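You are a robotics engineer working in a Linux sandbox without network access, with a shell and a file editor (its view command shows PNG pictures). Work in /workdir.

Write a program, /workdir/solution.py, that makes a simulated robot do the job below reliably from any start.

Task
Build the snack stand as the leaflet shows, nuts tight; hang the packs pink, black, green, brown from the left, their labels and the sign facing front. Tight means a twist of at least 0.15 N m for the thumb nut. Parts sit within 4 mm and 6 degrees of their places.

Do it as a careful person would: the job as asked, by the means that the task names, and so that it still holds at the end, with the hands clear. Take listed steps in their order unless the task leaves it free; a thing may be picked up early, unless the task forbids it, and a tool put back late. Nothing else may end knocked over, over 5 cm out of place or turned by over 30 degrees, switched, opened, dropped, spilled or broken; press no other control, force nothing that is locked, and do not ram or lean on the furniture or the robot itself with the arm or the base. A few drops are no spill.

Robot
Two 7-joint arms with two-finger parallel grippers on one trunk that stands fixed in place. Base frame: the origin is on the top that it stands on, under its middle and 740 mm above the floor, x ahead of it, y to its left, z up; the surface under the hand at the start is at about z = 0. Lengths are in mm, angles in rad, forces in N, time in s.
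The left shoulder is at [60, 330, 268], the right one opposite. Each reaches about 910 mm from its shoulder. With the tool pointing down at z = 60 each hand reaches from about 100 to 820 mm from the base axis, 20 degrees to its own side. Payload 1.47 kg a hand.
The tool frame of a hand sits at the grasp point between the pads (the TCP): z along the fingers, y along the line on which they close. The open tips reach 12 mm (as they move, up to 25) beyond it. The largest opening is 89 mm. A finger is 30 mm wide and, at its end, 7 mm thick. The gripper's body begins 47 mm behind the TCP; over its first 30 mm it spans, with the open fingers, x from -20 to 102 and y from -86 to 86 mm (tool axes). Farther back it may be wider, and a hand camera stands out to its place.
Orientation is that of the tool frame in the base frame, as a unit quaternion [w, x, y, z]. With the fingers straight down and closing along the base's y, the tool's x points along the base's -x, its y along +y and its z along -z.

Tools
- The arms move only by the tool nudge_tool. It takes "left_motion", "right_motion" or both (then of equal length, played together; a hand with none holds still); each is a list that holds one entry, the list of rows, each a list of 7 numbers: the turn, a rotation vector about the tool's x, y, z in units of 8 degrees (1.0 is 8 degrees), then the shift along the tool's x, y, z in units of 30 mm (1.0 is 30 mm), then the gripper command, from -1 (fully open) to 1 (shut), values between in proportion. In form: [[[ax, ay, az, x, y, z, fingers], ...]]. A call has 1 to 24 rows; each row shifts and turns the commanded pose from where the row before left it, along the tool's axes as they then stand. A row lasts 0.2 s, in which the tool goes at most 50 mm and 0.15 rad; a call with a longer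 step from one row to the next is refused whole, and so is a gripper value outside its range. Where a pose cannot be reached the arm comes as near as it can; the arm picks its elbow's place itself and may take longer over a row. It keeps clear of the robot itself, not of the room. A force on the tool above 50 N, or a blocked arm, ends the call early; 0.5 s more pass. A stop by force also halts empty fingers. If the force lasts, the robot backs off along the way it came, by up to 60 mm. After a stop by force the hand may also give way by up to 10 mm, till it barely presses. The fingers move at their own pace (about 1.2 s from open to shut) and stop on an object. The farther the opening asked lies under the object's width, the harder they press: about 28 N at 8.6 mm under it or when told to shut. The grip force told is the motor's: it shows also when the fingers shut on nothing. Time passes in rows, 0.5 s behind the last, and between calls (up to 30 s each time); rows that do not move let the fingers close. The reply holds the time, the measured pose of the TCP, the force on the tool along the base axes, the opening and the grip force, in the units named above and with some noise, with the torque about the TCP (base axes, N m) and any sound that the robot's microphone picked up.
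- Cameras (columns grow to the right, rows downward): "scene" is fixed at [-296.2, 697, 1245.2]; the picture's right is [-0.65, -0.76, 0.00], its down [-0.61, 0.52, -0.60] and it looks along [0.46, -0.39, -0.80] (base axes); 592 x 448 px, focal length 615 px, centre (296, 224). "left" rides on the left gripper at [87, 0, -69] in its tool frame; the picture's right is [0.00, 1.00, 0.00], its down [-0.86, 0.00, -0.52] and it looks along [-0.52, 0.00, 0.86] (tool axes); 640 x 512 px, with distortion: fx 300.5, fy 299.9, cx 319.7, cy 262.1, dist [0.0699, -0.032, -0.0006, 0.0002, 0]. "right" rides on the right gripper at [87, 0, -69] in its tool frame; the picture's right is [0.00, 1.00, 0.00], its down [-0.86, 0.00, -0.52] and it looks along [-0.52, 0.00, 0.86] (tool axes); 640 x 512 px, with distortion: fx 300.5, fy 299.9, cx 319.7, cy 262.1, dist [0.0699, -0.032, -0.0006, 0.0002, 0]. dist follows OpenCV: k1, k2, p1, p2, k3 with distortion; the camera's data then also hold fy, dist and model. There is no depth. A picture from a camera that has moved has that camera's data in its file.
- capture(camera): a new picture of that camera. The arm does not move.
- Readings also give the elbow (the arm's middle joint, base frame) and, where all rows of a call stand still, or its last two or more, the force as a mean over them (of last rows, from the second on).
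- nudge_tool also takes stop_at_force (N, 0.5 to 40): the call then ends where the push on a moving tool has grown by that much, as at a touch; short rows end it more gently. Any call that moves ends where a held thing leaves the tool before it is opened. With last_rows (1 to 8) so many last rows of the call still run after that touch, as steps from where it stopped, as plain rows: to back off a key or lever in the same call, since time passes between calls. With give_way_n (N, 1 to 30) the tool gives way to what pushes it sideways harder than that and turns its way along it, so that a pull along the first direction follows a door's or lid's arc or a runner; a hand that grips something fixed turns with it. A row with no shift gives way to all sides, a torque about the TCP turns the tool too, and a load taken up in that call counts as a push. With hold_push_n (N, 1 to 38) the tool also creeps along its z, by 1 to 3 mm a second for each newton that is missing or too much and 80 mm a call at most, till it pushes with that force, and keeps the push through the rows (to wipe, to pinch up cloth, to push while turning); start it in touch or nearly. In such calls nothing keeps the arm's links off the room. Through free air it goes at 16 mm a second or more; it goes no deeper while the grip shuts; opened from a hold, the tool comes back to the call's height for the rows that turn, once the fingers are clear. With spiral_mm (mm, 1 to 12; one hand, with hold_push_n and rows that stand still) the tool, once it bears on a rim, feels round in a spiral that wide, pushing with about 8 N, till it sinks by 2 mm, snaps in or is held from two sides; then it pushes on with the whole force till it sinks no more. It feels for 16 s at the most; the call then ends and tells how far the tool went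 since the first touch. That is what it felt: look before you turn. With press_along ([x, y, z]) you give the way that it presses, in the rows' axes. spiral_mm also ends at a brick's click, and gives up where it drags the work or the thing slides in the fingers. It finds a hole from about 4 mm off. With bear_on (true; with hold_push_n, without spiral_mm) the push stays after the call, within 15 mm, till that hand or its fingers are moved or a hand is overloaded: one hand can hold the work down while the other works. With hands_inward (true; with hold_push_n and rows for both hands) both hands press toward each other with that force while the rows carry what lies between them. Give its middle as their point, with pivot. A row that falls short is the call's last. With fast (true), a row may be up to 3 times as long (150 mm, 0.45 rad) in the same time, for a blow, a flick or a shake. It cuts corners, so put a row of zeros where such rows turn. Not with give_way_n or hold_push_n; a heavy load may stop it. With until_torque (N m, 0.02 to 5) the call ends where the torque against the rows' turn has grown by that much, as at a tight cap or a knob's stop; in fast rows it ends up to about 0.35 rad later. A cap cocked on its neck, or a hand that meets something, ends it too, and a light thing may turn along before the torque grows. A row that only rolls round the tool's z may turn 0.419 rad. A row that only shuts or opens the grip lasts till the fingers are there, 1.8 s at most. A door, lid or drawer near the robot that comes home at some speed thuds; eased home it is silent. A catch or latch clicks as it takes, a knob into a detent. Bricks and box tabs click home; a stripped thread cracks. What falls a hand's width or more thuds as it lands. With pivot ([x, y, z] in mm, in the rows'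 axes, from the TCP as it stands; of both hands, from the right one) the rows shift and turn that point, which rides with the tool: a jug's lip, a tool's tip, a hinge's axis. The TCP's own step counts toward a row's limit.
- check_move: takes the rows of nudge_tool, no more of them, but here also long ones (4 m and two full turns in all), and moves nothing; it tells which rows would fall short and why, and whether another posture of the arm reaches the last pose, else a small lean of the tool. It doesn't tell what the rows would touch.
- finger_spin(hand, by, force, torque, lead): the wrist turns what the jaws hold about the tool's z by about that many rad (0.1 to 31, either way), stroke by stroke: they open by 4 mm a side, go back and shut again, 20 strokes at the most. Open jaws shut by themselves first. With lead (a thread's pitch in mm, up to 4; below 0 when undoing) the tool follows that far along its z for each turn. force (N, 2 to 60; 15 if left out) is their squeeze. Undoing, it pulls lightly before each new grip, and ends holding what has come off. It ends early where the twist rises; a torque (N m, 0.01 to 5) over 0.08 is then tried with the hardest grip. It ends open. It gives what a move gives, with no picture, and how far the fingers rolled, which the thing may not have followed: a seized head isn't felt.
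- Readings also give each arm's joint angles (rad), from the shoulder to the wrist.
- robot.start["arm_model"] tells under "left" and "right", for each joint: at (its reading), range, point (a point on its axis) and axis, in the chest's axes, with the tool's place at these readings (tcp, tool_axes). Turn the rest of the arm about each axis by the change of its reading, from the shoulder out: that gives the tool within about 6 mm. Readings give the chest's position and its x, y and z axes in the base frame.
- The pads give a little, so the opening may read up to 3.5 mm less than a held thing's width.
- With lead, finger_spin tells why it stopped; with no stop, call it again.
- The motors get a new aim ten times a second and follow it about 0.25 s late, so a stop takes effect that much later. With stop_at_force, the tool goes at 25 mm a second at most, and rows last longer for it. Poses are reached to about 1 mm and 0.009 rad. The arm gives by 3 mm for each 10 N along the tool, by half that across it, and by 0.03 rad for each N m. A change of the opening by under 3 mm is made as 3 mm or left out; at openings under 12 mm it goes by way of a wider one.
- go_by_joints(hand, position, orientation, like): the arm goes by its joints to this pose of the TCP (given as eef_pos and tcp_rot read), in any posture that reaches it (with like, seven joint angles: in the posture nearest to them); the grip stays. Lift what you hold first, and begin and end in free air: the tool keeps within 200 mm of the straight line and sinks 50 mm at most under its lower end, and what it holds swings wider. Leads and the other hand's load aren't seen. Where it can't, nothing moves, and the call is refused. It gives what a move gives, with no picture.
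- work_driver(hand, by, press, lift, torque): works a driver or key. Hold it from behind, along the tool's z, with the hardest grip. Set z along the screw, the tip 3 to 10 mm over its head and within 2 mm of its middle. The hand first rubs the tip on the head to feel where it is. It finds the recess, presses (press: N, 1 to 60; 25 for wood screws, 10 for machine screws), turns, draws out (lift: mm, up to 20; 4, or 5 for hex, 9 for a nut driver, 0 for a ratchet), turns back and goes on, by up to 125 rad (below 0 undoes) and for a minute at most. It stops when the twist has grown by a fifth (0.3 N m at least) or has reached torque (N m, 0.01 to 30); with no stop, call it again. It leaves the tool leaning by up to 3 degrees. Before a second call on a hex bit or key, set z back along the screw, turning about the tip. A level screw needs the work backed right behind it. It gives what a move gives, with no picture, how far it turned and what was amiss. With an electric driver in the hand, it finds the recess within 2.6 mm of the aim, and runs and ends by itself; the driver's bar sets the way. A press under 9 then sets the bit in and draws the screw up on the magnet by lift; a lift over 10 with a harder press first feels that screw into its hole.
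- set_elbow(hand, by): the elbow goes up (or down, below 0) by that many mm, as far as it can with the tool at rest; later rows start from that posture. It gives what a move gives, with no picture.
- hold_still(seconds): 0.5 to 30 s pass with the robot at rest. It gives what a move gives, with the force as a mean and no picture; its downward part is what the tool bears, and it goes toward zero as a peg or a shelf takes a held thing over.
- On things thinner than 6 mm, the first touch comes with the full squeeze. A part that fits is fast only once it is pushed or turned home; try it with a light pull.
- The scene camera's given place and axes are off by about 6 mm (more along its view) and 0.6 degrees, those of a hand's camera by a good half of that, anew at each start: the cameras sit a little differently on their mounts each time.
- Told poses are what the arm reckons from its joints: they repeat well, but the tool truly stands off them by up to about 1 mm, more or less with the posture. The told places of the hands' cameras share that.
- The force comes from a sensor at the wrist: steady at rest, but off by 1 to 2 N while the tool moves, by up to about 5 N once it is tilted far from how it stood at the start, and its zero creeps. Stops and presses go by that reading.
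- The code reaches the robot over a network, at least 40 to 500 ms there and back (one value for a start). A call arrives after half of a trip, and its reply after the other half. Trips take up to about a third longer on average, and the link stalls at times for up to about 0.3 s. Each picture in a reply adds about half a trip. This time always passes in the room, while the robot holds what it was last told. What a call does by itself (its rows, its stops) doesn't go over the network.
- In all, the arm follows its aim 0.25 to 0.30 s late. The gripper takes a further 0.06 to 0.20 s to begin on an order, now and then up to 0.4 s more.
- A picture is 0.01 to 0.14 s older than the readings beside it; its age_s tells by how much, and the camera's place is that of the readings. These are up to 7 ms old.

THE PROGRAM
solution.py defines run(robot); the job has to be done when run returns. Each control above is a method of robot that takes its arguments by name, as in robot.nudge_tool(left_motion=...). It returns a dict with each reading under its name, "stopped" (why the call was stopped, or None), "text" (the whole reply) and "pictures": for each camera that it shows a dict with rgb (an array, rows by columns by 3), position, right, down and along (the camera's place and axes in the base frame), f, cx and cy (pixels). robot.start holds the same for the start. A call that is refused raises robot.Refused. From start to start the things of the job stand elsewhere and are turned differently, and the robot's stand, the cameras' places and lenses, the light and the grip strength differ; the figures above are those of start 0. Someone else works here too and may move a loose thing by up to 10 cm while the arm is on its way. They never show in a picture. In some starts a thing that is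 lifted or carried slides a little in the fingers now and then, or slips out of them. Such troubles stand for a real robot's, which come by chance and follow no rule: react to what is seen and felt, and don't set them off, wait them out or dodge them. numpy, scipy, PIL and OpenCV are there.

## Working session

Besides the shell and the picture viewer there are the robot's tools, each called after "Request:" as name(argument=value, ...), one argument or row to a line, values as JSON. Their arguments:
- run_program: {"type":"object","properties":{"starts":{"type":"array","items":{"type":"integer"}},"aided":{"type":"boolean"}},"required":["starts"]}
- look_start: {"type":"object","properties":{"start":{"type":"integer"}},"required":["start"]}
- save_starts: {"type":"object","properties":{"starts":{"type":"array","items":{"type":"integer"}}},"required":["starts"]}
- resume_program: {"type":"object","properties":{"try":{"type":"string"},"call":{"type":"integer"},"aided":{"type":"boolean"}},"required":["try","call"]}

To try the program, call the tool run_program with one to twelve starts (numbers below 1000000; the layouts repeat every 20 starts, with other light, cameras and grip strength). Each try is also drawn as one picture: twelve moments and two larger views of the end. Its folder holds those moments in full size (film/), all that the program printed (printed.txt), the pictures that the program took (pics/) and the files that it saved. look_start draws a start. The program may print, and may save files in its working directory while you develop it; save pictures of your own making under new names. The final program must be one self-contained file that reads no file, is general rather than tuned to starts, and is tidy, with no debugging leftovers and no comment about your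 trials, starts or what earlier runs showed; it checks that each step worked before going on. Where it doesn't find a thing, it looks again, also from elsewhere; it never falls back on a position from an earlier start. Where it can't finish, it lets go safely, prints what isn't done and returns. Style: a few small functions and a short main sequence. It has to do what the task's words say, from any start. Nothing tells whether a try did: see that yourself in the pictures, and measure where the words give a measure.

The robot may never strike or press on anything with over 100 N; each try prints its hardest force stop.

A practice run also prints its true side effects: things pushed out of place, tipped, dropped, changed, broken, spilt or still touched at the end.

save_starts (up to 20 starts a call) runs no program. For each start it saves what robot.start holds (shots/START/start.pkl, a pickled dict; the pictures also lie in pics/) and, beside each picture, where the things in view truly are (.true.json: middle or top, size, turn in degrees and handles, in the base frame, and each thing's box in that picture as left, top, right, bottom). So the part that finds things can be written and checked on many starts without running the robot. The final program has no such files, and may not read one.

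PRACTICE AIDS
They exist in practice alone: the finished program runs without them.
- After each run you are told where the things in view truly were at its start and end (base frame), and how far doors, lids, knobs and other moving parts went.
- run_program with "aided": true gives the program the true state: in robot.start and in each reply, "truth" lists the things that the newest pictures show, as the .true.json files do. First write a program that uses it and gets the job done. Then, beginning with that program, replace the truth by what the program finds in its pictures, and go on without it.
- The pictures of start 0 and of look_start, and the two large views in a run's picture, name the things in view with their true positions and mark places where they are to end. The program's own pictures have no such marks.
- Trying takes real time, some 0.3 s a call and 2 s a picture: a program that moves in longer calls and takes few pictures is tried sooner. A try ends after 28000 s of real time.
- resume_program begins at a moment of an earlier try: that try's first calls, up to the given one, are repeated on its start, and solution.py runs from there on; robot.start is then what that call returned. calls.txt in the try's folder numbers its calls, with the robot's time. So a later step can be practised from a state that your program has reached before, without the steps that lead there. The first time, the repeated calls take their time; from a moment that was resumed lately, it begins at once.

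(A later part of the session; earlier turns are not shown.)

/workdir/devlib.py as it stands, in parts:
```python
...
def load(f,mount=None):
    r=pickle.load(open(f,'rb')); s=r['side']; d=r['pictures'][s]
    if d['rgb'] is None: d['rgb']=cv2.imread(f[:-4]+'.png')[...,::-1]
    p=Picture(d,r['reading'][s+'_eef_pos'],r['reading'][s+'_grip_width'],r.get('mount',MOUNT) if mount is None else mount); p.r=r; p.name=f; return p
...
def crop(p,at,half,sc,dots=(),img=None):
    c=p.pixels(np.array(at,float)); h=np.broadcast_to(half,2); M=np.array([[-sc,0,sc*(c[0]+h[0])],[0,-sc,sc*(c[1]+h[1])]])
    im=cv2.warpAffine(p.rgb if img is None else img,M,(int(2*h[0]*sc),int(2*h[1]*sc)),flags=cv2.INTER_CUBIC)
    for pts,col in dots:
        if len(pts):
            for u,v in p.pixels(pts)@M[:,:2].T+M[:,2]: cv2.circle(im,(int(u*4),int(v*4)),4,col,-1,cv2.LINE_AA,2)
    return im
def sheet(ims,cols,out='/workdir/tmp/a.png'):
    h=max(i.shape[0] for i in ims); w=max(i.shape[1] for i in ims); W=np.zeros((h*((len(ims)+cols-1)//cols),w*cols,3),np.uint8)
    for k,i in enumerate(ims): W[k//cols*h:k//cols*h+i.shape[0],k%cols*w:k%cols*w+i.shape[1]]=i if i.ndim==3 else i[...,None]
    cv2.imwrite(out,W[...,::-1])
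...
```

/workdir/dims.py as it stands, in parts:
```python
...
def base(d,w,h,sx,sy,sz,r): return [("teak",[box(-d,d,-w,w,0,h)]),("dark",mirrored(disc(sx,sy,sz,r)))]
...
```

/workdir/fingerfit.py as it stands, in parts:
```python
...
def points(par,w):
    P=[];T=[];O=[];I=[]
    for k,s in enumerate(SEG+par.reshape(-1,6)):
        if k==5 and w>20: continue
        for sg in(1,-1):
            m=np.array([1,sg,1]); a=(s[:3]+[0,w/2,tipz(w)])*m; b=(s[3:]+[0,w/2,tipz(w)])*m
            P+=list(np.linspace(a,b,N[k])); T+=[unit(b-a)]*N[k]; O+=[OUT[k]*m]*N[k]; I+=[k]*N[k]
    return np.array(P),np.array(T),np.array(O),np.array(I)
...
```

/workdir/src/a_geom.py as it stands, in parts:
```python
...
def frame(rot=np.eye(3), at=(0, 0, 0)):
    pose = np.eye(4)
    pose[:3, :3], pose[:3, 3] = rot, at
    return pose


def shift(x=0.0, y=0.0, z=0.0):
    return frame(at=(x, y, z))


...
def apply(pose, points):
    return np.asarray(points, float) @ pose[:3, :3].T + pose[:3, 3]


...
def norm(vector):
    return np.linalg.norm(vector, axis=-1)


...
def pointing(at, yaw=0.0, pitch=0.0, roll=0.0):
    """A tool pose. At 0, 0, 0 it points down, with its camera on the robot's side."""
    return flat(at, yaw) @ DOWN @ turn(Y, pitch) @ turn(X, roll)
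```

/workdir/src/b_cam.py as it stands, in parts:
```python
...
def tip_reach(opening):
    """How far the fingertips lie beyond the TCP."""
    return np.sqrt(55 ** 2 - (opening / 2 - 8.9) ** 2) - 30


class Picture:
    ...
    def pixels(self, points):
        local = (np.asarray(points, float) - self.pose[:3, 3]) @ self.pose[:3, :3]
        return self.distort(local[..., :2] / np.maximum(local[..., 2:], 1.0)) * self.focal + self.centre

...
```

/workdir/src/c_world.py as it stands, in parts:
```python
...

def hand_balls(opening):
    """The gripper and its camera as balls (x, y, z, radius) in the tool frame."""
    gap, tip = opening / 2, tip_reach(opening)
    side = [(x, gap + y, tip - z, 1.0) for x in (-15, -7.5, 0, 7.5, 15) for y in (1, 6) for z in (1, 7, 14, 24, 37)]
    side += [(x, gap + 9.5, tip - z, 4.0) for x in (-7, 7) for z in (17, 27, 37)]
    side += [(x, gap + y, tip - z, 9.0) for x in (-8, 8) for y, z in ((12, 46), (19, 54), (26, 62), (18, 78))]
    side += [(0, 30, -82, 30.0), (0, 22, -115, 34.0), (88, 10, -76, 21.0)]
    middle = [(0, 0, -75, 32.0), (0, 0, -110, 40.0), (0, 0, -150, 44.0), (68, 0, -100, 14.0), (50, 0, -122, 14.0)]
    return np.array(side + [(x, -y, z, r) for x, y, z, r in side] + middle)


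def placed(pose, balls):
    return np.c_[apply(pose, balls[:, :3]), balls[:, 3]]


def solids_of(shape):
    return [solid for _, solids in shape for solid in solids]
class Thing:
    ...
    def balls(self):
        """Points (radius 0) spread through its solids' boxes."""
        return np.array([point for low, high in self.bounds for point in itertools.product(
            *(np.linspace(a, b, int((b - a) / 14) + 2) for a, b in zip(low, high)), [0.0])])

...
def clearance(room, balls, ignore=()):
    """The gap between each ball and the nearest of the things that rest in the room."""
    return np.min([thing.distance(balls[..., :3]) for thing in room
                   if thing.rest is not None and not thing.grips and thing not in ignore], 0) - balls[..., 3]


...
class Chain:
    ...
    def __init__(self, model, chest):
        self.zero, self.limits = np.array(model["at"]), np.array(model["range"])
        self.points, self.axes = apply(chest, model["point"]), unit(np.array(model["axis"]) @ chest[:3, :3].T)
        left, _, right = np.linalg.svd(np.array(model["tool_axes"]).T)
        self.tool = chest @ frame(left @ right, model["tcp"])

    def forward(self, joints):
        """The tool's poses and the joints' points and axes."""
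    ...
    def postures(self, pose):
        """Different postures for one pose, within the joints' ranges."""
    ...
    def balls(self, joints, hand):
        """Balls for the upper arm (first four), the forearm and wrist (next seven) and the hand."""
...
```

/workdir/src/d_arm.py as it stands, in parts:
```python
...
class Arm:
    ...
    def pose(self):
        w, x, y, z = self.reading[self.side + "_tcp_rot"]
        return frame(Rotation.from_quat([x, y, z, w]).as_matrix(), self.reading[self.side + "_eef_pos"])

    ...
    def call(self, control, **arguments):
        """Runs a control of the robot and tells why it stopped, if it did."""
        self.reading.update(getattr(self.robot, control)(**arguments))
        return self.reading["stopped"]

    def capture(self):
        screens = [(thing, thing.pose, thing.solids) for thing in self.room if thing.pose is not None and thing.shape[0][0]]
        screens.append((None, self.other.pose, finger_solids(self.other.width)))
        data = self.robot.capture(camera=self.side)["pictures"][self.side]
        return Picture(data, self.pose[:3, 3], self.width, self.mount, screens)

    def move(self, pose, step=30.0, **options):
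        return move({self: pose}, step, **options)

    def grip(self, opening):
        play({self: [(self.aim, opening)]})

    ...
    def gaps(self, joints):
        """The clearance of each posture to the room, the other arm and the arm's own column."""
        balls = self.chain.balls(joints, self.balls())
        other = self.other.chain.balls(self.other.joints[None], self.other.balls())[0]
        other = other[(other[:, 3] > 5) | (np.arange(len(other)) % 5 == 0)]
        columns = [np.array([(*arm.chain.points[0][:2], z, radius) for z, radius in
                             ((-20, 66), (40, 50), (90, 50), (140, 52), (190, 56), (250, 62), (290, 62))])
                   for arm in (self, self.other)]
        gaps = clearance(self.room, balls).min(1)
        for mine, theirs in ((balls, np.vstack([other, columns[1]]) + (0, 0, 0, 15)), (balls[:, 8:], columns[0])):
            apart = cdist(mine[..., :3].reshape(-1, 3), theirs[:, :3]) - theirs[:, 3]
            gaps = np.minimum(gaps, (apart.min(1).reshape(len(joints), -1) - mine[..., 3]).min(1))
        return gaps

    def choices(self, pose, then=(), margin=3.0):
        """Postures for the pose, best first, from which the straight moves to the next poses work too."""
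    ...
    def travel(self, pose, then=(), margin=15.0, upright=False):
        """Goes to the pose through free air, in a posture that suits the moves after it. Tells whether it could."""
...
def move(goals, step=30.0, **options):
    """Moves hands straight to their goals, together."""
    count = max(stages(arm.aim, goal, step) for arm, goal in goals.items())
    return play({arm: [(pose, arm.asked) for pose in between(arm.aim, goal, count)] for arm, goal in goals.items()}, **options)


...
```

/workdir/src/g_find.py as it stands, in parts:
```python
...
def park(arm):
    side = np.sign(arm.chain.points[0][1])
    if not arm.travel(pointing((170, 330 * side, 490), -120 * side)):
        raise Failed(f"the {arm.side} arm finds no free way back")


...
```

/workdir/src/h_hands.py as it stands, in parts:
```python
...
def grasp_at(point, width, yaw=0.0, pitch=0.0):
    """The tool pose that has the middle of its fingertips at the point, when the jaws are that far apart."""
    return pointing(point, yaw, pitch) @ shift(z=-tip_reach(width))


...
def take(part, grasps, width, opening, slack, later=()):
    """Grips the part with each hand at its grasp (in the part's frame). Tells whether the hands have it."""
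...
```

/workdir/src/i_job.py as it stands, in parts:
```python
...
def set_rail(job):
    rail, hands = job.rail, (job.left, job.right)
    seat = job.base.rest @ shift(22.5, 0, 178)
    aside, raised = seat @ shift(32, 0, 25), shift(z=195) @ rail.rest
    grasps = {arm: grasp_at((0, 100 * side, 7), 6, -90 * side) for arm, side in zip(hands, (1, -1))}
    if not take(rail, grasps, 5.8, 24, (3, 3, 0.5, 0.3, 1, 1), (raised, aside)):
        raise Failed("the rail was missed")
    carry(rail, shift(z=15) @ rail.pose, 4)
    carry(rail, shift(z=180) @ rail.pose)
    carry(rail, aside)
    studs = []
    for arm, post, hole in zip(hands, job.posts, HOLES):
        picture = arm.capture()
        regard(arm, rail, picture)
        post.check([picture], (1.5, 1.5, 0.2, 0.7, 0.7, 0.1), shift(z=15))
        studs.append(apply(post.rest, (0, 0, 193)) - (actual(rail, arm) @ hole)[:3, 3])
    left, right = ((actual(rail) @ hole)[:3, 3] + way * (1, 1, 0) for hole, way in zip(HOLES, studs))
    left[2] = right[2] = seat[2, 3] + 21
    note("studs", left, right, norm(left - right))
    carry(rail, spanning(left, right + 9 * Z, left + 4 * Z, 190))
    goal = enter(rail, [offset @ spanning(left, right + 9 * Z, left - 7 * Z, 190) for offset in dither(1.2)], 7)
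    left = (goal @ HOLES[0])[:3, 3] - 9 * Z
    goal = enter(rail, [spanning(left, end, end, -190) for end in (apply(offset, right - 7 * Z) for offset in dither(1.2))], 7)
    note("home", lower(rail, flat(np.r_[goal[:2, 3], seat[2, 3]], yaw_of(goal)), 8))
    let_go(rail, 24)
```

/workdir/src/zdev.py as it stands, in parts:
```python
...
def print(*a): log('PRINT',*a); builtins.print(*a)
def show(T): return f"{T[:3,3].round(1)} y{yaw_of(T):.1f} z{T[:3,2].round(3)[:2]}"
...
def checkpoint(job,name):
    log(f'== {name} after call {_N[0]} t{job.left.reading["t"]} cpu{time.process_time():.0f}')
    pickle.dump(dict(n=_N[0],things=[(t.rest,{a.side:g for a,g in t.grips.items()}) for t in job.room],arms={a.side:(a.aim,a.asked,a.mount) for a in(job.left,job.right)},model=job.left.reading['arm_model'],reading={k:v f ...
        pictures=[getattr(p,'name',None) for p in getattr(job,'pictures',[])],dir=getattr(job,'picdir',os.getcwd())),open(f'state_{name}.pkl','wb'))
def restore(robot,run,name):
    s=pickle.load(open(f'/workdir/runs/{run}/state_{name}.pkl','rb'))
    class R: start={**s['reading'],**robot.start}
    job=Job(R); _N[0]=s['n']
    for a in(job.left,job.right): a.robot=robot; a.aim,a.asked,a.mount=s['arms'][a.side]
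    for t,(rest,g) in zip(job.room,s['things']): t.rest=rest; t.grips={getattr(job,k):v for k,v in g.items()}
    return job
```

View /workdir/tmp/a.png

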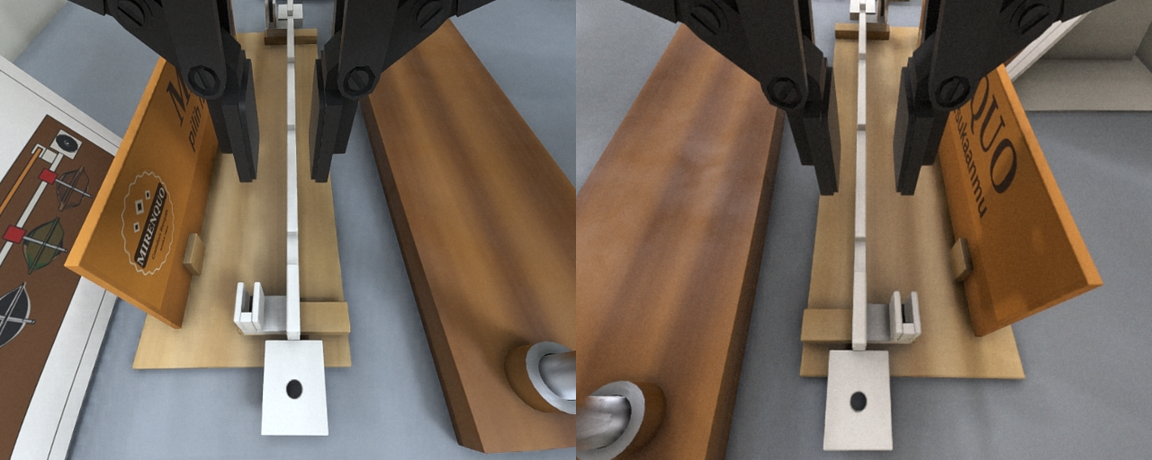

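View /workdir/runs/017_start112/film.png

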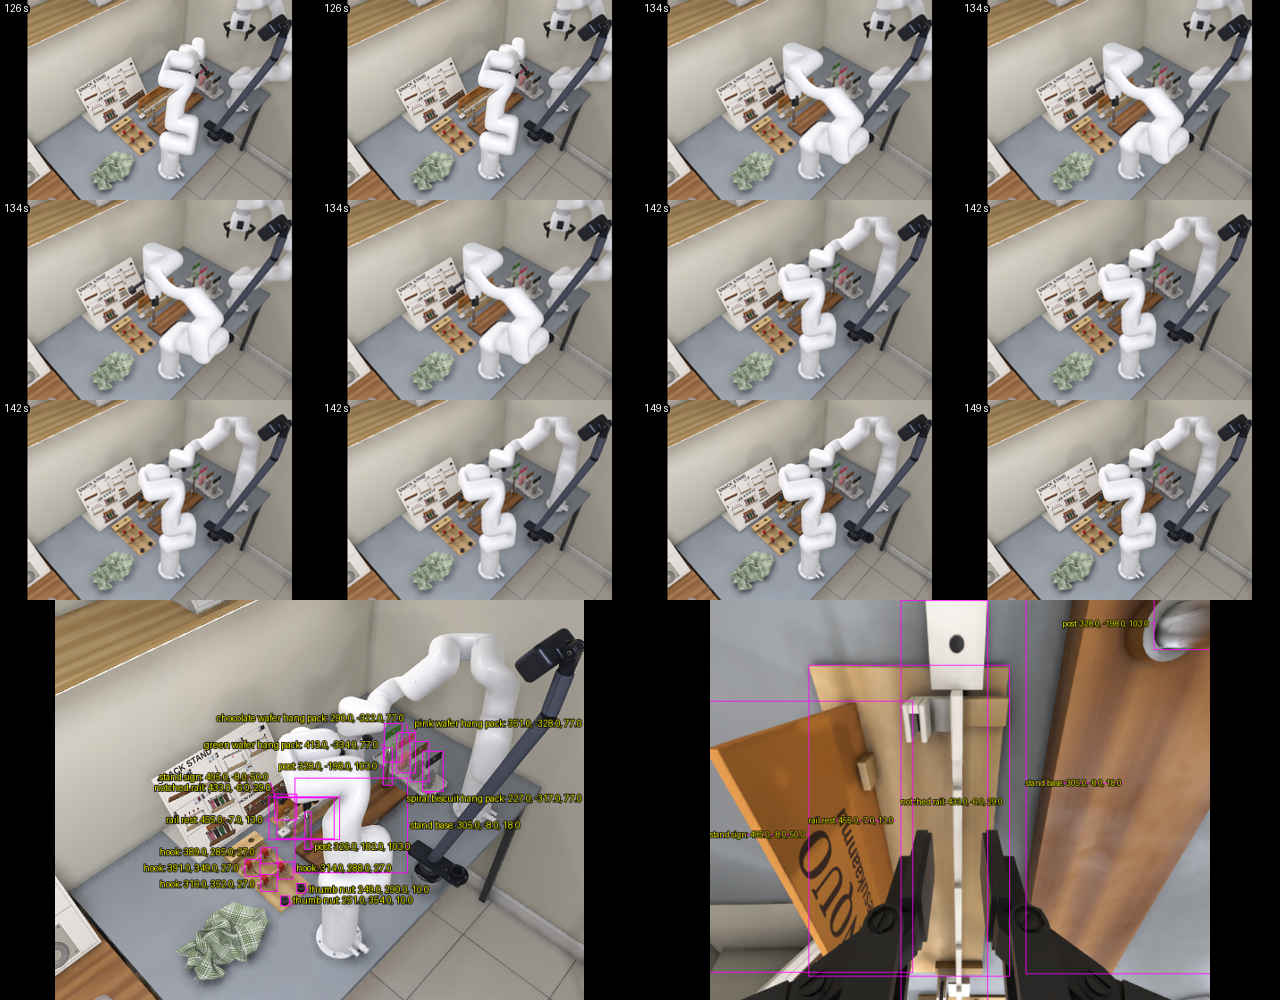

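```bash
cd /workdir && cat > exp.py <<'E'
def run(robot):
    job=restore(robot,'015_start112','post1'); L,R=job.left,job.right
    park(L)
    R.travel(pointing((300,-150,330),-90))
    # camera looks along -y, level
    cam=frame(np.c_[(1,0,0),(0,0,1),(0,-1,0)],(300,170,410))
    for tilt in (0,):
        T=cam@inv(MOUNT); log(show(T)); L.grip(89); log(L.travel(T))
    for w in (89,50,24,6):
        R.grip(w); L.capture(f'hand{w}')
    R.travel(pointing((300,-150,330),0)); L.capture('handside')
    R.grip(24); R.travel(pointing((200,-200,100),0))
    R.move(pointing((200,-200,45),0),5,stop_at_force=3); R.move(pointing((200,-200,22),0),1,stop_at_force=3); R.move(pointing((200,-200,100),0))
    park(R); L.grip(30); L.travel(pointing((200,150,100),-90))
    L.move(pointing((200,150,45),-90),5,stop_at_force=3); L.move(pointing((200,150,22),-90),1,stop_at_force=3); L.move(pointing((200,150,100),-90))
E
```

```text
(no output)
```

Request:
resume_program(
  try="015_start112",
  call=78,
)

```text
start 112: the program ran to its end; ended at 194 s after 44 calls; force stops 0; side effects: pressed on wallx- with the arm or base; picture: runs/018_start112/film.png
truly, at the start (base frame, mm): stand base middle [305.0, -8.0, 18.0], turned -90.0 degrees; post middle [479.0, 346.0, 101.0], turned -92.0 degrees; post middle [476.0, 282.0, 101.0], turned -92.0 degrees; notched rail middle [433.0, -6.0, 29.0], turned -92.0 degrees; stand sign middle [491.0, -8.0, 50.0], turned -92.0 degrees; hook middle [316.0, 352.0, 27.0], turned -92.0 degrees; pink wafer hang pack middle [351.0, -328.0, 77.0], turned -95.0 degrees; hook middle [314.0, 288.0, 27.0], turned -92.0 degrees; spiral biscuit hang pack middle [227.0, -317.0, 77.0], turned -95.0 degrees; hook middle [391.0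, 349.0, 26.0], turned -92.0 degrees; green wafer hang pack middle [413.0, -334.0, 77.0], turned -95.0 degrees; hook middle [389.0, 285.0, 26.0], turned -92.0 degrees; chocolate wafer hang pack middle [290.0, -322.0, 77.0], turned -95.0 degrees; thumb nut middle [251.0, 354.0, 10.0], turned -92.0 degrees; thumb nut middle [249.0, 290.0, 10.0], turned -92.0 degrees; rail rest middle [455.0, -7.0, 13.0], turned -92.0 degrees
truly, at the end (base frame, mm): stand base middle [305.0, -8.0, 18.0], turned -90.0 degrees; post middle [326.0, 182.0, 103.0], turned -90.0 degrees; post middle [328.0, -198.0, 103.0], turned -90.0 degrees; notched rail middle [433.0, -6.0, 29.0], turned -92.0 degrees; stand sign middle [491.0, -8.0, 50.0], turned -92.0 degrees; hook middle [316.0, 352.0, 27.0], turned -92.0 degrees; pink wafer hang pack middle [351.0, -328.0, 77.0], turned -95.0 degrees; hook middle [314.0, 288.0, 27.0], turned -92.0 degrees; spiral biscuit hang pack middle [227.0, -317.0, 77.0], turned -95.0 degrees; hook middle [391.0, 349.0, 27.0], turned -92.0 degrees; green wafer hang pack middle [413.0, -334.0, 77.0], turned -95.0 degrees; hook middle [389.0, 285.0, 27.0], turned -92.0 degrees; chocolate wafer hang pack middle [290.0, -322.0, 77.0], turned -95.0 degrees; thumb nut middle [251.0, 354.0, 10.0], turned -92.0 degrees; thumb nut middle [249.0, 290.0, 10.0], turned -92.0 degrees; parts board middle [365.0, 318.0, 15.0], turned -92.0 degrees
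```

```bash
cd /workdir && ./lg 018 | tail -14; cat > tmp/t7.py <<'E'
exec(open('/workdir/devlib.py').read())
ims=[]
for n in('hand89','hand50','hand24','hand6','handside'):
    p=load(f'/workdir/runs/018_start112/{n}.pkl'); T,w=p.r['other']
    at=apply(T,(0,0,-70)); sc=2.0; c=p.pixels(at); h=np.array([110,125])
    im=crop(p,at,h,sc); im=(255*(im/255)**0.6).astype(np.uint8)
    for b in placed(T,hand_balls(w)):
        u=sc*(c+h-p.pixels(b[:3])); r=b[3]*300/((b[:3]-p.pose[:3,3])@p.pose[:3,2])*sc
        cv2.circle(im,tuple(u.astype(int)),max(1,int(r)),(255,255,0),1)
    ims.append(im)
sheet(ims,3)
E
python3 tmp/t7.py
```

```text
 REFUSED go_by_joints [187. -181. 130.] [0.07 -1.34 0.81 3.01 0.81 1.43 -0.46] it found no way there; nothing moved
 #101 r nudge19 t161.9 p[195.4 -185.3 127.1] y-124.7 z[-0.015 0.028] w23.9/0 F[-0.5 0. 0.7] M[0.01 -0.09 0.] saf3 stopped in row 3 (right hand): the arm was blocked (forearm on something out
 * re-based [1.131 7.57 -1.996 0.411 0.254 -0.06]
 #102 r nudge24 t167.3 p[196.4 -188.2 102.9] y-96.7 z[-0.023 0.023] w23.9/0 F[-0.3 0. 0.7] M[0.01 -0.05 0.] saf3 hardest press of base, trunk or arm so far: 225 N | stops so far: 1
 #103 r nudge24 t172.7 p[197.8 -192.1 78.9] y-68.4 z[-0.021 0.012] w23.9/0 F[-0.4 0. 0.5] M[0.01 -0.06 0.] saf3 hardest press of base, trunk or arm so far: 225 N | stops so far: 1
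 #104 r nudge24 t175.3 p[199.6 -183.4 74.2] y-64.6 z[-0.021 0.001] w23.9/0 F[-0.4 0. 0.7] M[0.01 -0.07 0.] saf3 stopped in row 5 (right hand): the arm was blocked (forearm on something outsi
 * re-based [7.249 5.741 1.851 0.447 -0.357 0.522]
 #105 r nudge10 t177.4 p[200.2 -186.8 79.1] y-51.3 z[-0.018 -0.005] w23.9/0 F[-0.4 0.1 0.6] M[-0.01 -0.06 0.] stopped in row 4 (right hand): the arm was blocked (forearm on something outside
 #106 r go_by t180.8 p[170. -329.4 490.8] y119.7 z[-0.003 -0.001] w23.9/0 F[-0.4 0.2 0.5] [-0. -0.9 0. 1.9 0. 2.2 1.] hardest press of base, trunk or arm so far: 225 N | stops so far: 3
 #107 l nudge1 t182.5 p[299.7 65.8 448.2] y-90.0 z[0.003 -0.857] w29.5/0 F[-0.6 -0.2 -0.7] M[-0.06 -0.04 0.11] hardest press of base, trunk or arm so far: 225 N | stops so far: 3
 #108 l go_by t184.5 p[199.9 150.2 99.3] y-90.2 z[0. 0.] w29.5/0 F[-0.5 -0.3 0.] [0.9 -0.7 0.1 3. 0. 0.8 2.4] hardest press of base, trunk or arm so far: 225 N | stops so far: 3
 #109 l nudge11 t187.4 p[199.7 150.3 45.2] y-90.0 z[-0.001 -0.001] w29.5/0 F[-0.6 -0.4 0.1] M[0.07 -0.09 -0.01] saf3 hardest press of base, trunk or arm so far: 225 N | stops so far: 3
 #110 l nudge24 t192.4 p[200.2 149.8 24.9] y-90.2 z[-0.001 -0.001] w29.5/0 F[-0.4 -0.2 0.4] M[0.08 -0.05 -0.01] saf3 stopped in row 22 (left hand): F
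 #111 l nudge3 t193.6 p[200.1 150.2 100.4] y-90.0 z[0. -0.003] w29.5/0 F[-0.3 -0.5 0.2] M[0.08 -0.05 -0.02] hardest press of base, trunk or arm so far: 225 N | stops so far: 3
```

View /workdir/tmp/a.png

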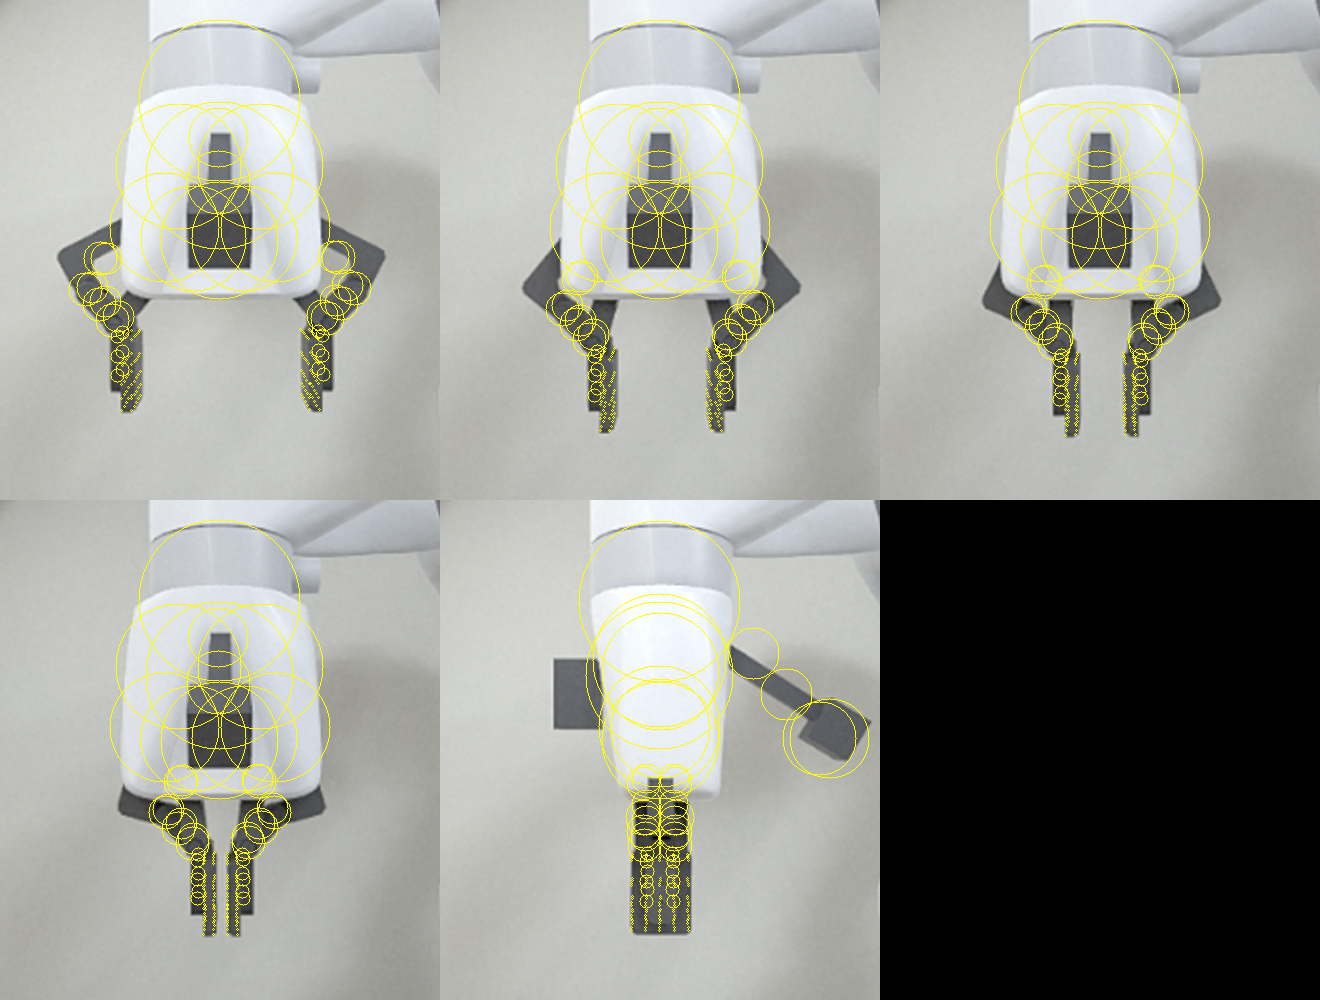

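```bash
cd /workdir && W=330 ./lg 018 'picture handside' 16; cat runs/018_start112/printed.txt | tail -5
```

```text
 #94 picture handside
 #95 r nudge1 t150.4 p[299.6 -149.8 329.7] y0.0 z[0.002 -0.002] w23.9/0 F[0. -0.1 0.4] M[0.03 -0.01 0.] 
 REFUSED go_by_joints [200. -200. 100.] [0.3 -1.07 0.61 3.11 0.6 1.1 -2.82] it found no way there; nothing moved
 #96 r go_by t151.8 p[214.9 -132.3 223.4] y6.1 z[-0.042 0.042] w23.9/0 F[-0.4 -0.1 0.7] [0.5 -0.8 0.3 2.7 0.3 1.3 -2.6] 
 REFUSED go_by_joints [200. -200. 100.] [0.3 -1.07 0.61 3.11 0.6 1.1 -2.82] it found no way there; nothing moved
 #97 r go_by t152.8 p[198.5 -153.1 160.3] y4.7 z[-0.038 0.036] w23.9/0 F[-0.2 -0.1 0.7] [0.4 -1. 0.5 2.9 0.5 1.2 -2.7] 
 REFUSED go_by_joints [200. -200. 100.] [0.3 -1.07 0.61 3.11 0.6 1.1 -2.82] it found no way there; nothing moved
 REFUSED go_by_joints [200. -200. 100.] [0.17 -1.16 0.76 3.09 0.75 1.19 -2.93] it found no way there; nothing moved
 #98 r go_by t154.0 p[195. -171.9 130.] y3.0 z[-0.025 0.021] w23.9/0 F[-0.3 0. 0.5] [0.3 -1. 0.6 3. 0.6 1.2 -2.8] 
 REFUSED go_by_joints [200. -200. 100.] [0.17 -1.16 0.76 3.09 0.75 1.19 -2.93] it found no way there; nothing moved
 REFUSED go_by_joints [200. -200. 100.] [-0.27 -1.75 1.13 3.02 1.15 1.8 2.98] it found no way there; nothing moved
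 REFUSED go_by_joints [187. -184. 127.] [0.02 -1.39 0.85 3.01 0.86 1.48 0.08] it found no way there; nothing moved
 #99 r go_by t156.7 p[189.7 -178.1 131.8] y-87.4 z[-0.015 0.022] w23.9/0 F[-0.4 0. 0.6] [0.2 -1.2 0.7 3. 0.7 1.3 -1.4] 
 REFUSED go_by_joints [187. -184. 127.] [0.02 -1.39 0.85 3.01 0.86 1.48 0.08] it found no way there; nothing moved
 #100 r go_by t158.3 p[187.2 -180.4 130.7] y-132.8 z[-0.008 0.023] w23.9/0 F[-0.4 0.2 0.5] [0.1 -1.3 0.8 3. 0.8 1.4 -0.6] 
 REFUSED go_by_joints [187. -184. 127.] [0.02 -1.39 0.85 3.01 0.86 1.48 0.08] it found no way there; nothing moved
```

View /workdir/runs/018_start112/film.png

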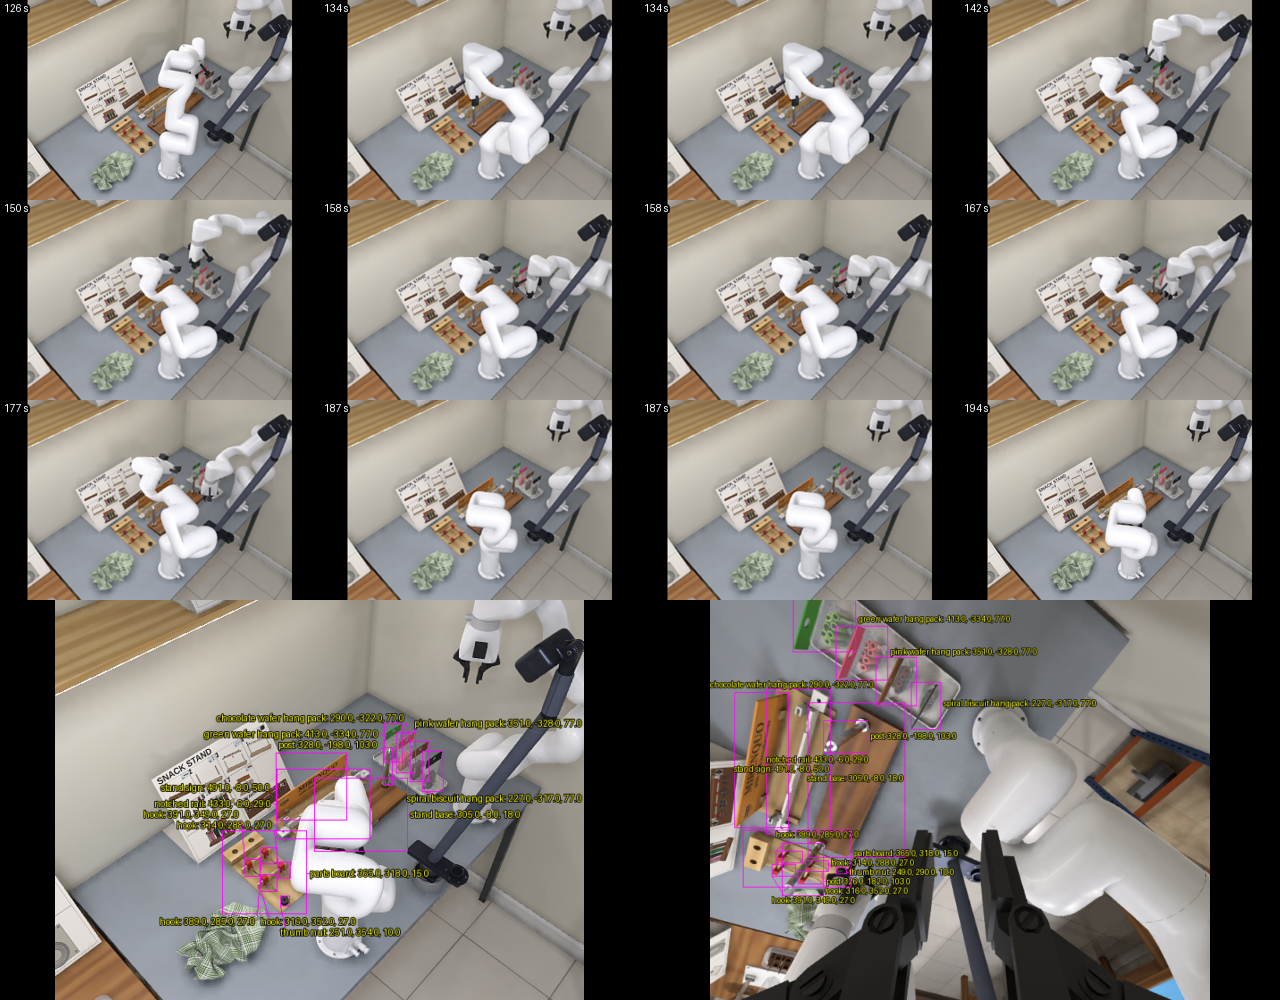

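```bash
cd /workdir
python3 - <<'E'
s=open('src/c_world.py').read()
a=s.index('def hand_balls'); b=s.index('def placed')
s=s[:a]+'''def hand_balls(opening):
    """The gripper and its camera as balls (x, y, z, radius) in the tool frame."""
    gap, tip = opening / 2, tip_reach(opening)
    swing = np.arcsin((gap - 8.9) / 55)
    side = [(x, gap + y, tip - z, 1.0) for x in (-15, -7.5, 0, 7.5, 15) for y in (1, 6) for z in (1, 7, 14, 24, 37)]
    side += [(x, gap + 9.5, tip - z, 4.0) for x in (-7, 7) for z in (16, 26, 36)]
    side += [(x, gap + y, tip - z, 9.0) for x in (-8, 8) for y, z in ((12, 46), (19, 54), (26, 62))]
    side += [(0, 35 + length * np.sin(swing + lead), length * np.cos(swing + lead) - 92, 7.0)
             for length, lead in ((51, 0.2), (51, 0.42), (39, 0.42))]
    side += [(x, y, -59, 13.0) for x in (-9, 21) for y in (14, 40)]
    side += [(5, 25, -85, 30.0), (2, 18, -120, 38.0), (93, 4, -80, 21.0), (-44, 10, -92, 17.0), (-44, 10, -110, 17.0)]
    middle = [(0, 0, -150, 46.0), (68, 0, -100, 12.0), (50, 0, -115, 12.0)]
    return np.array(side + [(x, -y, z, r) for x, y, z, r in side] + middle)


'''+s[b:]
open('src/c_world.py','w').write(s)
E
cat > exp.py <<'E'
def run(robot):
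    job=restore(robot,'015_start112','post1'); L,R=job.left,job.right
    park(L)
    H=np.radians(165); sh=np.array([60,330,0.]); u=np.array([np.cos(H),np.sin(H),0])
    T0=pointing((360,330,300),180); home=L.choices(T0)[0]; L.travel(T0); home=L.joints; s=np.sign(L.chain.axes[0,2]); home[0]+=s*H
    L.swing(home)
    def go(q):
        T=L.chain.forward(q[None])[0][0]; x,y,z,w=map(float,Rotation.from_matrix(T[:3,:3]).as_quat())
        try: return L.call('go_by_joints',hand='left',position=T[:3,3].tolist(),orientation=[w,x,y,z],like=q.tolist()) or 'ok'
        except robot.Refused as e: return 'refused'
    rng=np.random.default_rng(1); data=[]
    while len(data)<170:
        r=rng.uniform(120,270); z=rng.choice([rng.uniform(45,120),rng.uniform(45,380)])
        T=pointing((60+r,330,z),rng.uniform(-170,170)+180,*rng.choice([np.zeros(2),rng.uniform(-30,30,2)]))
        Q=L.chain.postures(T); Q=Q[np.abs(Q[:,2])<0.7] if len(Q) else Q
        if not len(Q): continue
        q=Q[rng.integers(len(Q))].copy(); q[0]+=s*H
        if clearance(job.room,L.chain.balls(q[None],hand_balls(30))).min()<15: continue
        res=go(q); data.append((q,res,L.joints))
        if res!='refused':
            if go(home)!='ok': log('STUCK'); break
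        pickle.dump(data,open('data.pkl','wb'))
E
```

```text
(no output)
```

Request:
resume_program(
  try="015_start112",
  call=78,
)

```text
start 112: the program ran to its end; ended at 1015 s after 339 calls; force stops 0; side effects: none; picture: runs/019_start112/film.png
truly, at the start (base frame, mm): stand base middle [305.0, -8.0, 18.0], turned -90.0 degrees; post middle [479.0, 346.0, 101.0], turned -92.0 degrees; post middle [476.0, 282.0, 101.0], turned -92.0 degrees; notched rail middle [433.0, -6.0, 29.0], turned -92.0 degrees; stand sign middle [491.0, -8.0, 50.0], turned -92.0 degrees; hook middle [316.0, 352.0, 27.0], turned -92.0 degrees; pink wafer hang pack middle [351.0, -328.0, 77.0], turned -95.0 degrees; hook middle [314.0, 288.0, 27.0], turned -92.0 degrees; spiral biscuit hang pack middle [227.0, -317.0, 77.0], turned -95.0 degrees; hook middle [391.0, 349.0, 26.0], turned -92.0 degrees; green wafer hang pack middle [413.0, -334.0, 77.0], turned -95.0 degrees; hook middle [389.0, 285.0, 26.0], turned -92.0 degrees; chocolate wafer hang pack middle [290.0, -322.0, 77.0], turned -95.0 degrees; thumb nut middle [251.0, 354.0, 10.0], turned -92.0 degrees; thumb nut middle [249.0, 290.0, 10.0], turned -92.0 degrees; rail rest middle [455.0, -7.0, 13.0], turned -92.0 degrees
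truly, at the end (base frame, mm): stand base middle [305.0, -8.0, 18.0], turned -90.0 degrees; post middle [326.0, 182.0, 103.0], turned -90.0 degrees; post middle [328.0, -198.0, 103.0], turned -90.0 degrees; notched rail middle [433.0, -6.0, 29.0], turned -92.0 degrees; stand sign middle [491.0, -8.0, 50.0], turned -92.0 degrees; hook middle [316.0, 352.0, 27.0], turned -92.0 degrees; pink wafer hang pack middle [351.0, -328.0, 77.0], turned -95.0 degrees; hook middle [314.0, 288.0, 27.0], turned -92.0 degrees; spiral biscuit hang pack middle [227.0, -317.0, 77.0], turned -95.0 degrees; hook middle [391.0, 349.0, 27.0], turned -92.0 degrees; green wafer hang pack middle [413.0, -334.0, 77.0], turned -95.0 degrees; hook middle [389.0, 285.0, 27.0], turned -92.0 degrees; chocolate wafer hang pack middle [290.0, -322.0, 77.0], turned -95.0 degrees; thumb nut middle [251.0, 354.0, 10.0], turned -92.0 degrees
```

```bash
cd /workdir && ./lg 019 | tail -3; cat > tmp/t8.py <<'E'
exec(open('/workdir/devlib.py').read())
D=pickle.load(open('/workdir/runs/019_start112/data.pkl','rb')); job=Job(_R); c=job.left.chain
from collections import Counter
print(Counter(d[1][:30] for d in D), c.limits.T)
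Q=np.array([d[0] for d in D]); ok=np.array([d[1]=='ok' and np.abs(d[2]-d[0]).max()<0.2 for d in D]); unlike=np.array([d[1]=='ok' for d in D])&~ok
print(ok.sum(),unlike.sum())
B=c.balls(Q,hand_balls(30))
import matplotlib; matplotlib.use('Agg'); import matplotlib.pyplot as plt
fig,ax=plt.subplots(1,3,figsize=(15,5))
sh=c.points[0]; print(c.points)
def d(B): # gap to the axis segment
    p=B[...,:3]-[sh[0],sh[1],0]; p[...,2]-=np.clip(p[...,2],0,268); return norm(p)-B[...,3]
arm=d(B[:,6:11]).min(1); hand=d(B[:,11:]).min(1)
col=np.where(ok,'g',np.where(unlike,'b','r'))
ax[0].scatter(arm,hand,c=col); ax[0].set_xlabel('wrist gap'); ax[0].set_ylabel('hand gap'); ax[1].scatter(Q[:,3],np.minimum(arm,hand),c=col); ax[2].scatter(Q[:,3],Q[:,5],c=col)
plt.savefig('/workdir/tmp/a.png',dpi=80)
E
python3 tmp/t8.py
```

```text
 #408 l go_by t1007.6 p[-230. 407.5 300.2] y-14.9 z[0.004 -0.001] w30.0/0 F[-0.5 0.2 -0.6] [-2.8 -0.6 -0.1 2.4 -0. 1.4 0.] 
 #409 l go_by t1011.5 p[-161.2 389.5 104.4] y-175.9 z[0. 0.] w30.0/0 F[-0.5 0.5 -0.1] [-2.8 -0.7 -0.1 3. -0.1 0.8 -2.7] 
 #410 l go_by t1015.4 p[-229.5 407.7 299.9] y-14.9 z[0. 0.] w30.0/0 F[-0.4 0. -0.7] [-2.8 -0.6 -0.1 2.4 -0. 1.4 0.] 
Counter({'ok': 163, 'refused': 7}) [[-3.05 -2.02 -3.05 -0.05 -3.05 -1.66 -3.05]
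 [ 3.05  2.06  3.05  3.16  3.05  3.11  3.05]]
115 48Traceback (most recent call last):
  File "/workdir/tmp/t8.py", line 8, in <module>
    import matplotlib; matplotlib.use('Agg'); import matplotlib.pyplot as plt
    ^^^^^^^^^^^^^^^^^
ModuleNotFoundError: No module named 'matplotlib'
```

```bash
cd /workdir && python3 - <<'E'
exec(open('/workdir/devlib.py').read())
D=pickle.load(open('/workdir/runs/019_start112/data.pkl','rb')); job=Job(_R); c=job.left.chain
sh=c.points[0]
def d(Q):
    B=c.balls(Q,hand_balls(30)); p=B[...,:3]-[sh[0],sh[1],0]; p[...,2]-=np.clip(p[...,2],0,268); g=norm(p)-B[...,3]; return g[:,6:11].min(1),g[:,11:].min(1)
Q=np.array([x[0] for x in D]); A=np.array([x[2] for x in D]); ref=np.array([x[1]!='ok' for x in D])
a,h=d(Q); a2,h2=d(A); T=c.forward(Q)[0]
o=np.argsort(np.minimum(a,h))
for i in o[:28]: print('REF' if ref[i] else '   ',f'r{norm(T[i,:2,3]-sh[:2]):.0f} z{T[i,2,3]:.0f} tilt{np.degrees(np.arccos(-T[i,2,2])):.0f} wrist{a[i]:.0f} hand{h[i]:.0f}',Q[i,1:].round(1),'' if ref[i] or np.abs(A[i]-Q[i]).max()<.2 else f'got {A[i,1:].round(1)} w{a2[i]:.0f}')
print([ (i in o[:28]) for i in np.where(ref)[0]])
un=[i for i in range(len(D)) if not ref[i] and np.abs(A[i]-Q[i]).max()>.2]
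print(np.array([np.r_[Q[i,[2,3]],A[i,[2,3]]] for i in un[:16]]).round(2).tolist())
E
```

```text
REF r125 z209 tilt13 wrist152 hand57 [-1.2 -0.2  2.9 -0.   1.6  2.7] 
REF r127 z157 tilt0 wrist88 hand60 [-1.6 -0.2  3.1 -0.2  1.6  2. ] 
REF r121 z165 tilt0 wrist99 hand63 [-1.8 -0.5  3.1 -0.5  1.9 -1.3] 
    r139 z264 tilt14 wrist177 hand66 [-1.5 -0.4  2.8 -0.2  1.7 -2.5] 
REF r164 z221 tilt0 wrist156 hand68 [-1.2 -0.1  2.9 -0.1  1.5  2.9] 
REF r144 z266 tilt25 wrist135 hand69 [-1.9  0.3  2.9  0.3  1.7  0.8] 
    r132 z151 tilt0 wrist85 hand70 [-1.5 -0.2  3.1 -0.2  1.6  0.2] 
REF r164 z74 tilt31 wrist105 hand76 [-0.6  0.2  3.1  0.6  1.1  2.9] 
    r123 z155 tilt22 wrist140 hand77 [-1.  -0.3  2.9 -0.1  1.5  1.7] 
    r144 z188 tilt0 wrist122 hand78 [-1.4  0.2  3.   0.2  1.5 -1.6] 
    r189 z152 tilt0 wrist114 hand80 [-1.1  0.1  3.   0.1  1.2  2.8] 
    r139 z181 tilt0 wrist114 hand81 [-1.4 -0.2  3.  -0.2  1.6  2.3] 
    r143 z186 tilt0 wrist129 hand82 [-1.6 -0.5  3.  -0.5  1.7  2.6] 
    r125 z108 tilt27 wrist115 hand84 [-0.8 -0.1  3.  -0.3  1.4  2.5] 
    r164 z70 tilt11 wrist85 hand110 [-0.9 -0.6  3.1 -0.7  1.1 -0.5] 
    r223 z176 tilt33 wrist85 hand134 [-1.3 -0.5  3.1  0.1  1.1  1.2] 
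    r211 z61 tilt0 wrist85 hand139 [-0.7  0.4  3.1  0.4  0.7  2.1] 
    r205 z86 tilt0 wrist86 hand138 [-0.8  0.   3.1  0.   0.8  1.5] 
    r202 z87 tilt0 wrist87 hand142 [-0.8  0.3  3.1  0.3  0.9 -0.7] 
    r137 z201 tilt0 wrist131 hand88 [-1.4 -0.2  3.  -0.2  1.6  1. ] 
    r208 z57 tilt0 wrist88 hand152 [-0.7  0.7  3.1  0.6  0.7 -1.4] got [-0.6  0.2  3.1  0.2  0.6 -1.2] w79
    r215 z61 tilt0 wrist88 hand152 [-0.6 -0.3  3.1 -0.3  0.7  2.1] 
    r191 z110 tilt0 wrist89 hand129 [-1.  -0.3  3.1 -0.3  1.   0.4] 
    r202 z94 tilt0 wrist90 hand110 [-0.9  0.3  3.1  0.3  0.9 -2.8] 
    r198 z105 tilt0 wrist101 hand90 [-1.1  0.7  3.1  0.7  1.1  2.4] got [-0.9  0.2  3.1  0.2  1.   2.7] w92
    r126 z237 tilt37 wrist216 hand90 [-0.7 -0.4  2.6 -0.1  1.9  2.6] 
    r209 z61 tilt0 wrist91 hand141 [-0.7  0.7  3.1  0.7  0.8 -2.1] got [-0.7  0.3  3.1  0.2  0.7 -1.8] w81
    r197 z104 tilt0 wrist91 hand135 [-1.  -0.3  3.1 -0.3  1.  -1. ] 
[True, True, True, False, True, True, True]
[[0.67, 3.01, 0.35, 3.01], [0.57, 2.65, -0.16, 2.69], [0.68, 3.04, 0.44, 3.04], [0.57, 2.96, 0.15, 2.97], [0.65, 3.05, 0.22, 3.08], [0.59, 2.86, 0.38, 2.86], [0.64, 2.55, 0.04, 2.61], [0.28, 2.54, 0.0, 2.57], [0.23, 2.88, -0.2, 2.89], [0.24, 2.82, -0.03, 2.82], [0.31, 2.62, 0.04, 2.63], [0.55, 2.9, 0.2, 2.92], [0.41, 2.75, -0.28, 2.82], [0.68, 3.07, 0.25, 3.1], [0.67, 2.55, -0.21, 2.56], [0.44, 2.44, -0.01, 2.46]]
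```

```bash
cd /workdir && python3 - <<'E'
s=open('src/c_world.py').read()
s=s.replace('''        self.zero, self.limits = np.array(model["at"]), np.array(model["range"])
''','''        self.zero, self.limits = np.array(model["at"]), np.array(model["range"])
        self.limits[3, 1] -= 0.06  # a fully folded elbow would swing out sideways
''')
open('src/c_world.py','w').write(s)
s=open('src/d_arm.py').read()
a=s.index('        columns = ['); b=s.index('            apart = cdist')
s=s[:a]+'''        own, far = (np.array([(*arm.chain.points[0][:2], z, radius) for z in range(0, 271, 30)])
                    for arm, radius in ((self, 77), (self.other, 62)))
        gaps = clearance(self.room, balls).min(1)
        for mine, theirs in ((balls, np.vstack([other, far]) + (0, 0, 0, 15)), (balls[:, 8:], own)):
'''+s[b:]
open('src/d_arm.py','w').write(s)
s=open('src/g_find.py').read()
s=s.replace("pointing((170, 330 * side, 490), -120 * side)","pointing((160, 330 * side, 600), -120 * side)")
open('src/g_find.py','w').write(s)
s=open('src/i_job.py').read()
s=s.replace("grasp_at((0, 100 * side, 7), 6, -90 * side)","grasp_at((0, 95 * side, 16.5), 6, -90 * side)").replace("take(rail, grasps, 5.8, 24,","take(rail, grasps, 5.8, 14,")
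open('src/i_job.py','w').write(s)
E
cat > exp.py <<'E'
def run(robot):
    job=restore(robot,'015_start112','post1')
    for p,S in zip(job.posts,SOCKETS): p.rest=job.base.rest@S@shift(z=-30)
    set_rail(job); checkpoint(job,'rail')
E
```

```text
(no output)
```

Request:
resume_program(
  try="015_start112",
  call=78,
)

```text
start 112: the program ran to its end; ended at 166 s after 23 calls; force stops 0; side effects: none; picture: runs/020_start112/film.png
truly, at the start (base frame, mm): stand base middle [305.0, -8.0, 18.0], turned -90.0 degrees; post middle [479.0, 346.0, 101.0], turned -92.0 degrees; post middle [476.0, 282.0, 101.0], turned -92.0 degrees; notched rail middle [433.0, -6.0, 29.0], turned -92.0 degrees; stand sign middle [491.0, -8.0, 50.0], turned -92.0 degrees; hook middle [316.0, 352.0, 27.0], turned -92.0 degrees; pink wafer hang pack middle [351.0, -328.0, 77.0], turned -95.0 degrees; hook middle [314.0, 288.0, 27.0], turned -92.0 degrees; spiral biscuit hang pack middle [227.0, -317.0, 77.0], turned -95.0 degrees; hook middle [391.0, 349.0, 26.0], turned -92.0 degrees; green wafer hang pack middle [413.0, -334.0, 77.0], turned -95.0 degrees; hook middle [389.0, 285.0, 26.0], turned -92.0 degrees; chocolate wafer hang pack middle [290.0, -322.0, 77.0], turned -95.0 degrees; thumb nut middle [251.0, 354.0, 10.0], turned -92.0 degrees; thumb nut middle [249.0, 290.0, 10.0], turned -92.0 degrees; rail rest middle [455.0, -7.0, 13.0], turned -92.0 degrees
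truly, at the end (base frame, mm): stand base middle [305.0, -8.0, 18.0], turned -90.0 degrees; post middle [326.0, 182.0, 103.0], turned -90.0 degrees; post middle [328.0, -198.0, 103.0], turned -90.0 degrees; notched rail middle [334.0, -8.0, 193.0], turned -90.0 degrees; stand sign middle [491.0, -8.0, 50.0], turned -92.0 degrees; hook middle [316.0, 352.0, 27.0], turned -92.0 degrees; pink wafer hang pack middle [351.0, -328.0, 77.0], turned -95.0 degrees; hook middle [314.0, 288.0, 27.0], turned -92.0 degrees; spiral biscuit hang pack middle [227.0, -317.0, 77.0], turned -95.0 degrees; hook middle [391.0, 349.0, 27.0], turned -92.0 degrees; green wafer hang pack middle [413.0, -334.0, 77.0], turned -95.0 degrees; hook middle [389.0, 285.0, 27.0], turned -92.0 degrees; chocolate wafer hang pack middle [290.0, -322.0, 77.0], turned -95.0 degrees; thumb nut middle [251.0, 354.0, 10.0], turned -92.0 degrees; thumb nut middle [249.0, 290.0, 10.0], turned -92.0 degrees; rail rest middle [455.0, -7.0, 13.0], turned -92.0 degrees
```

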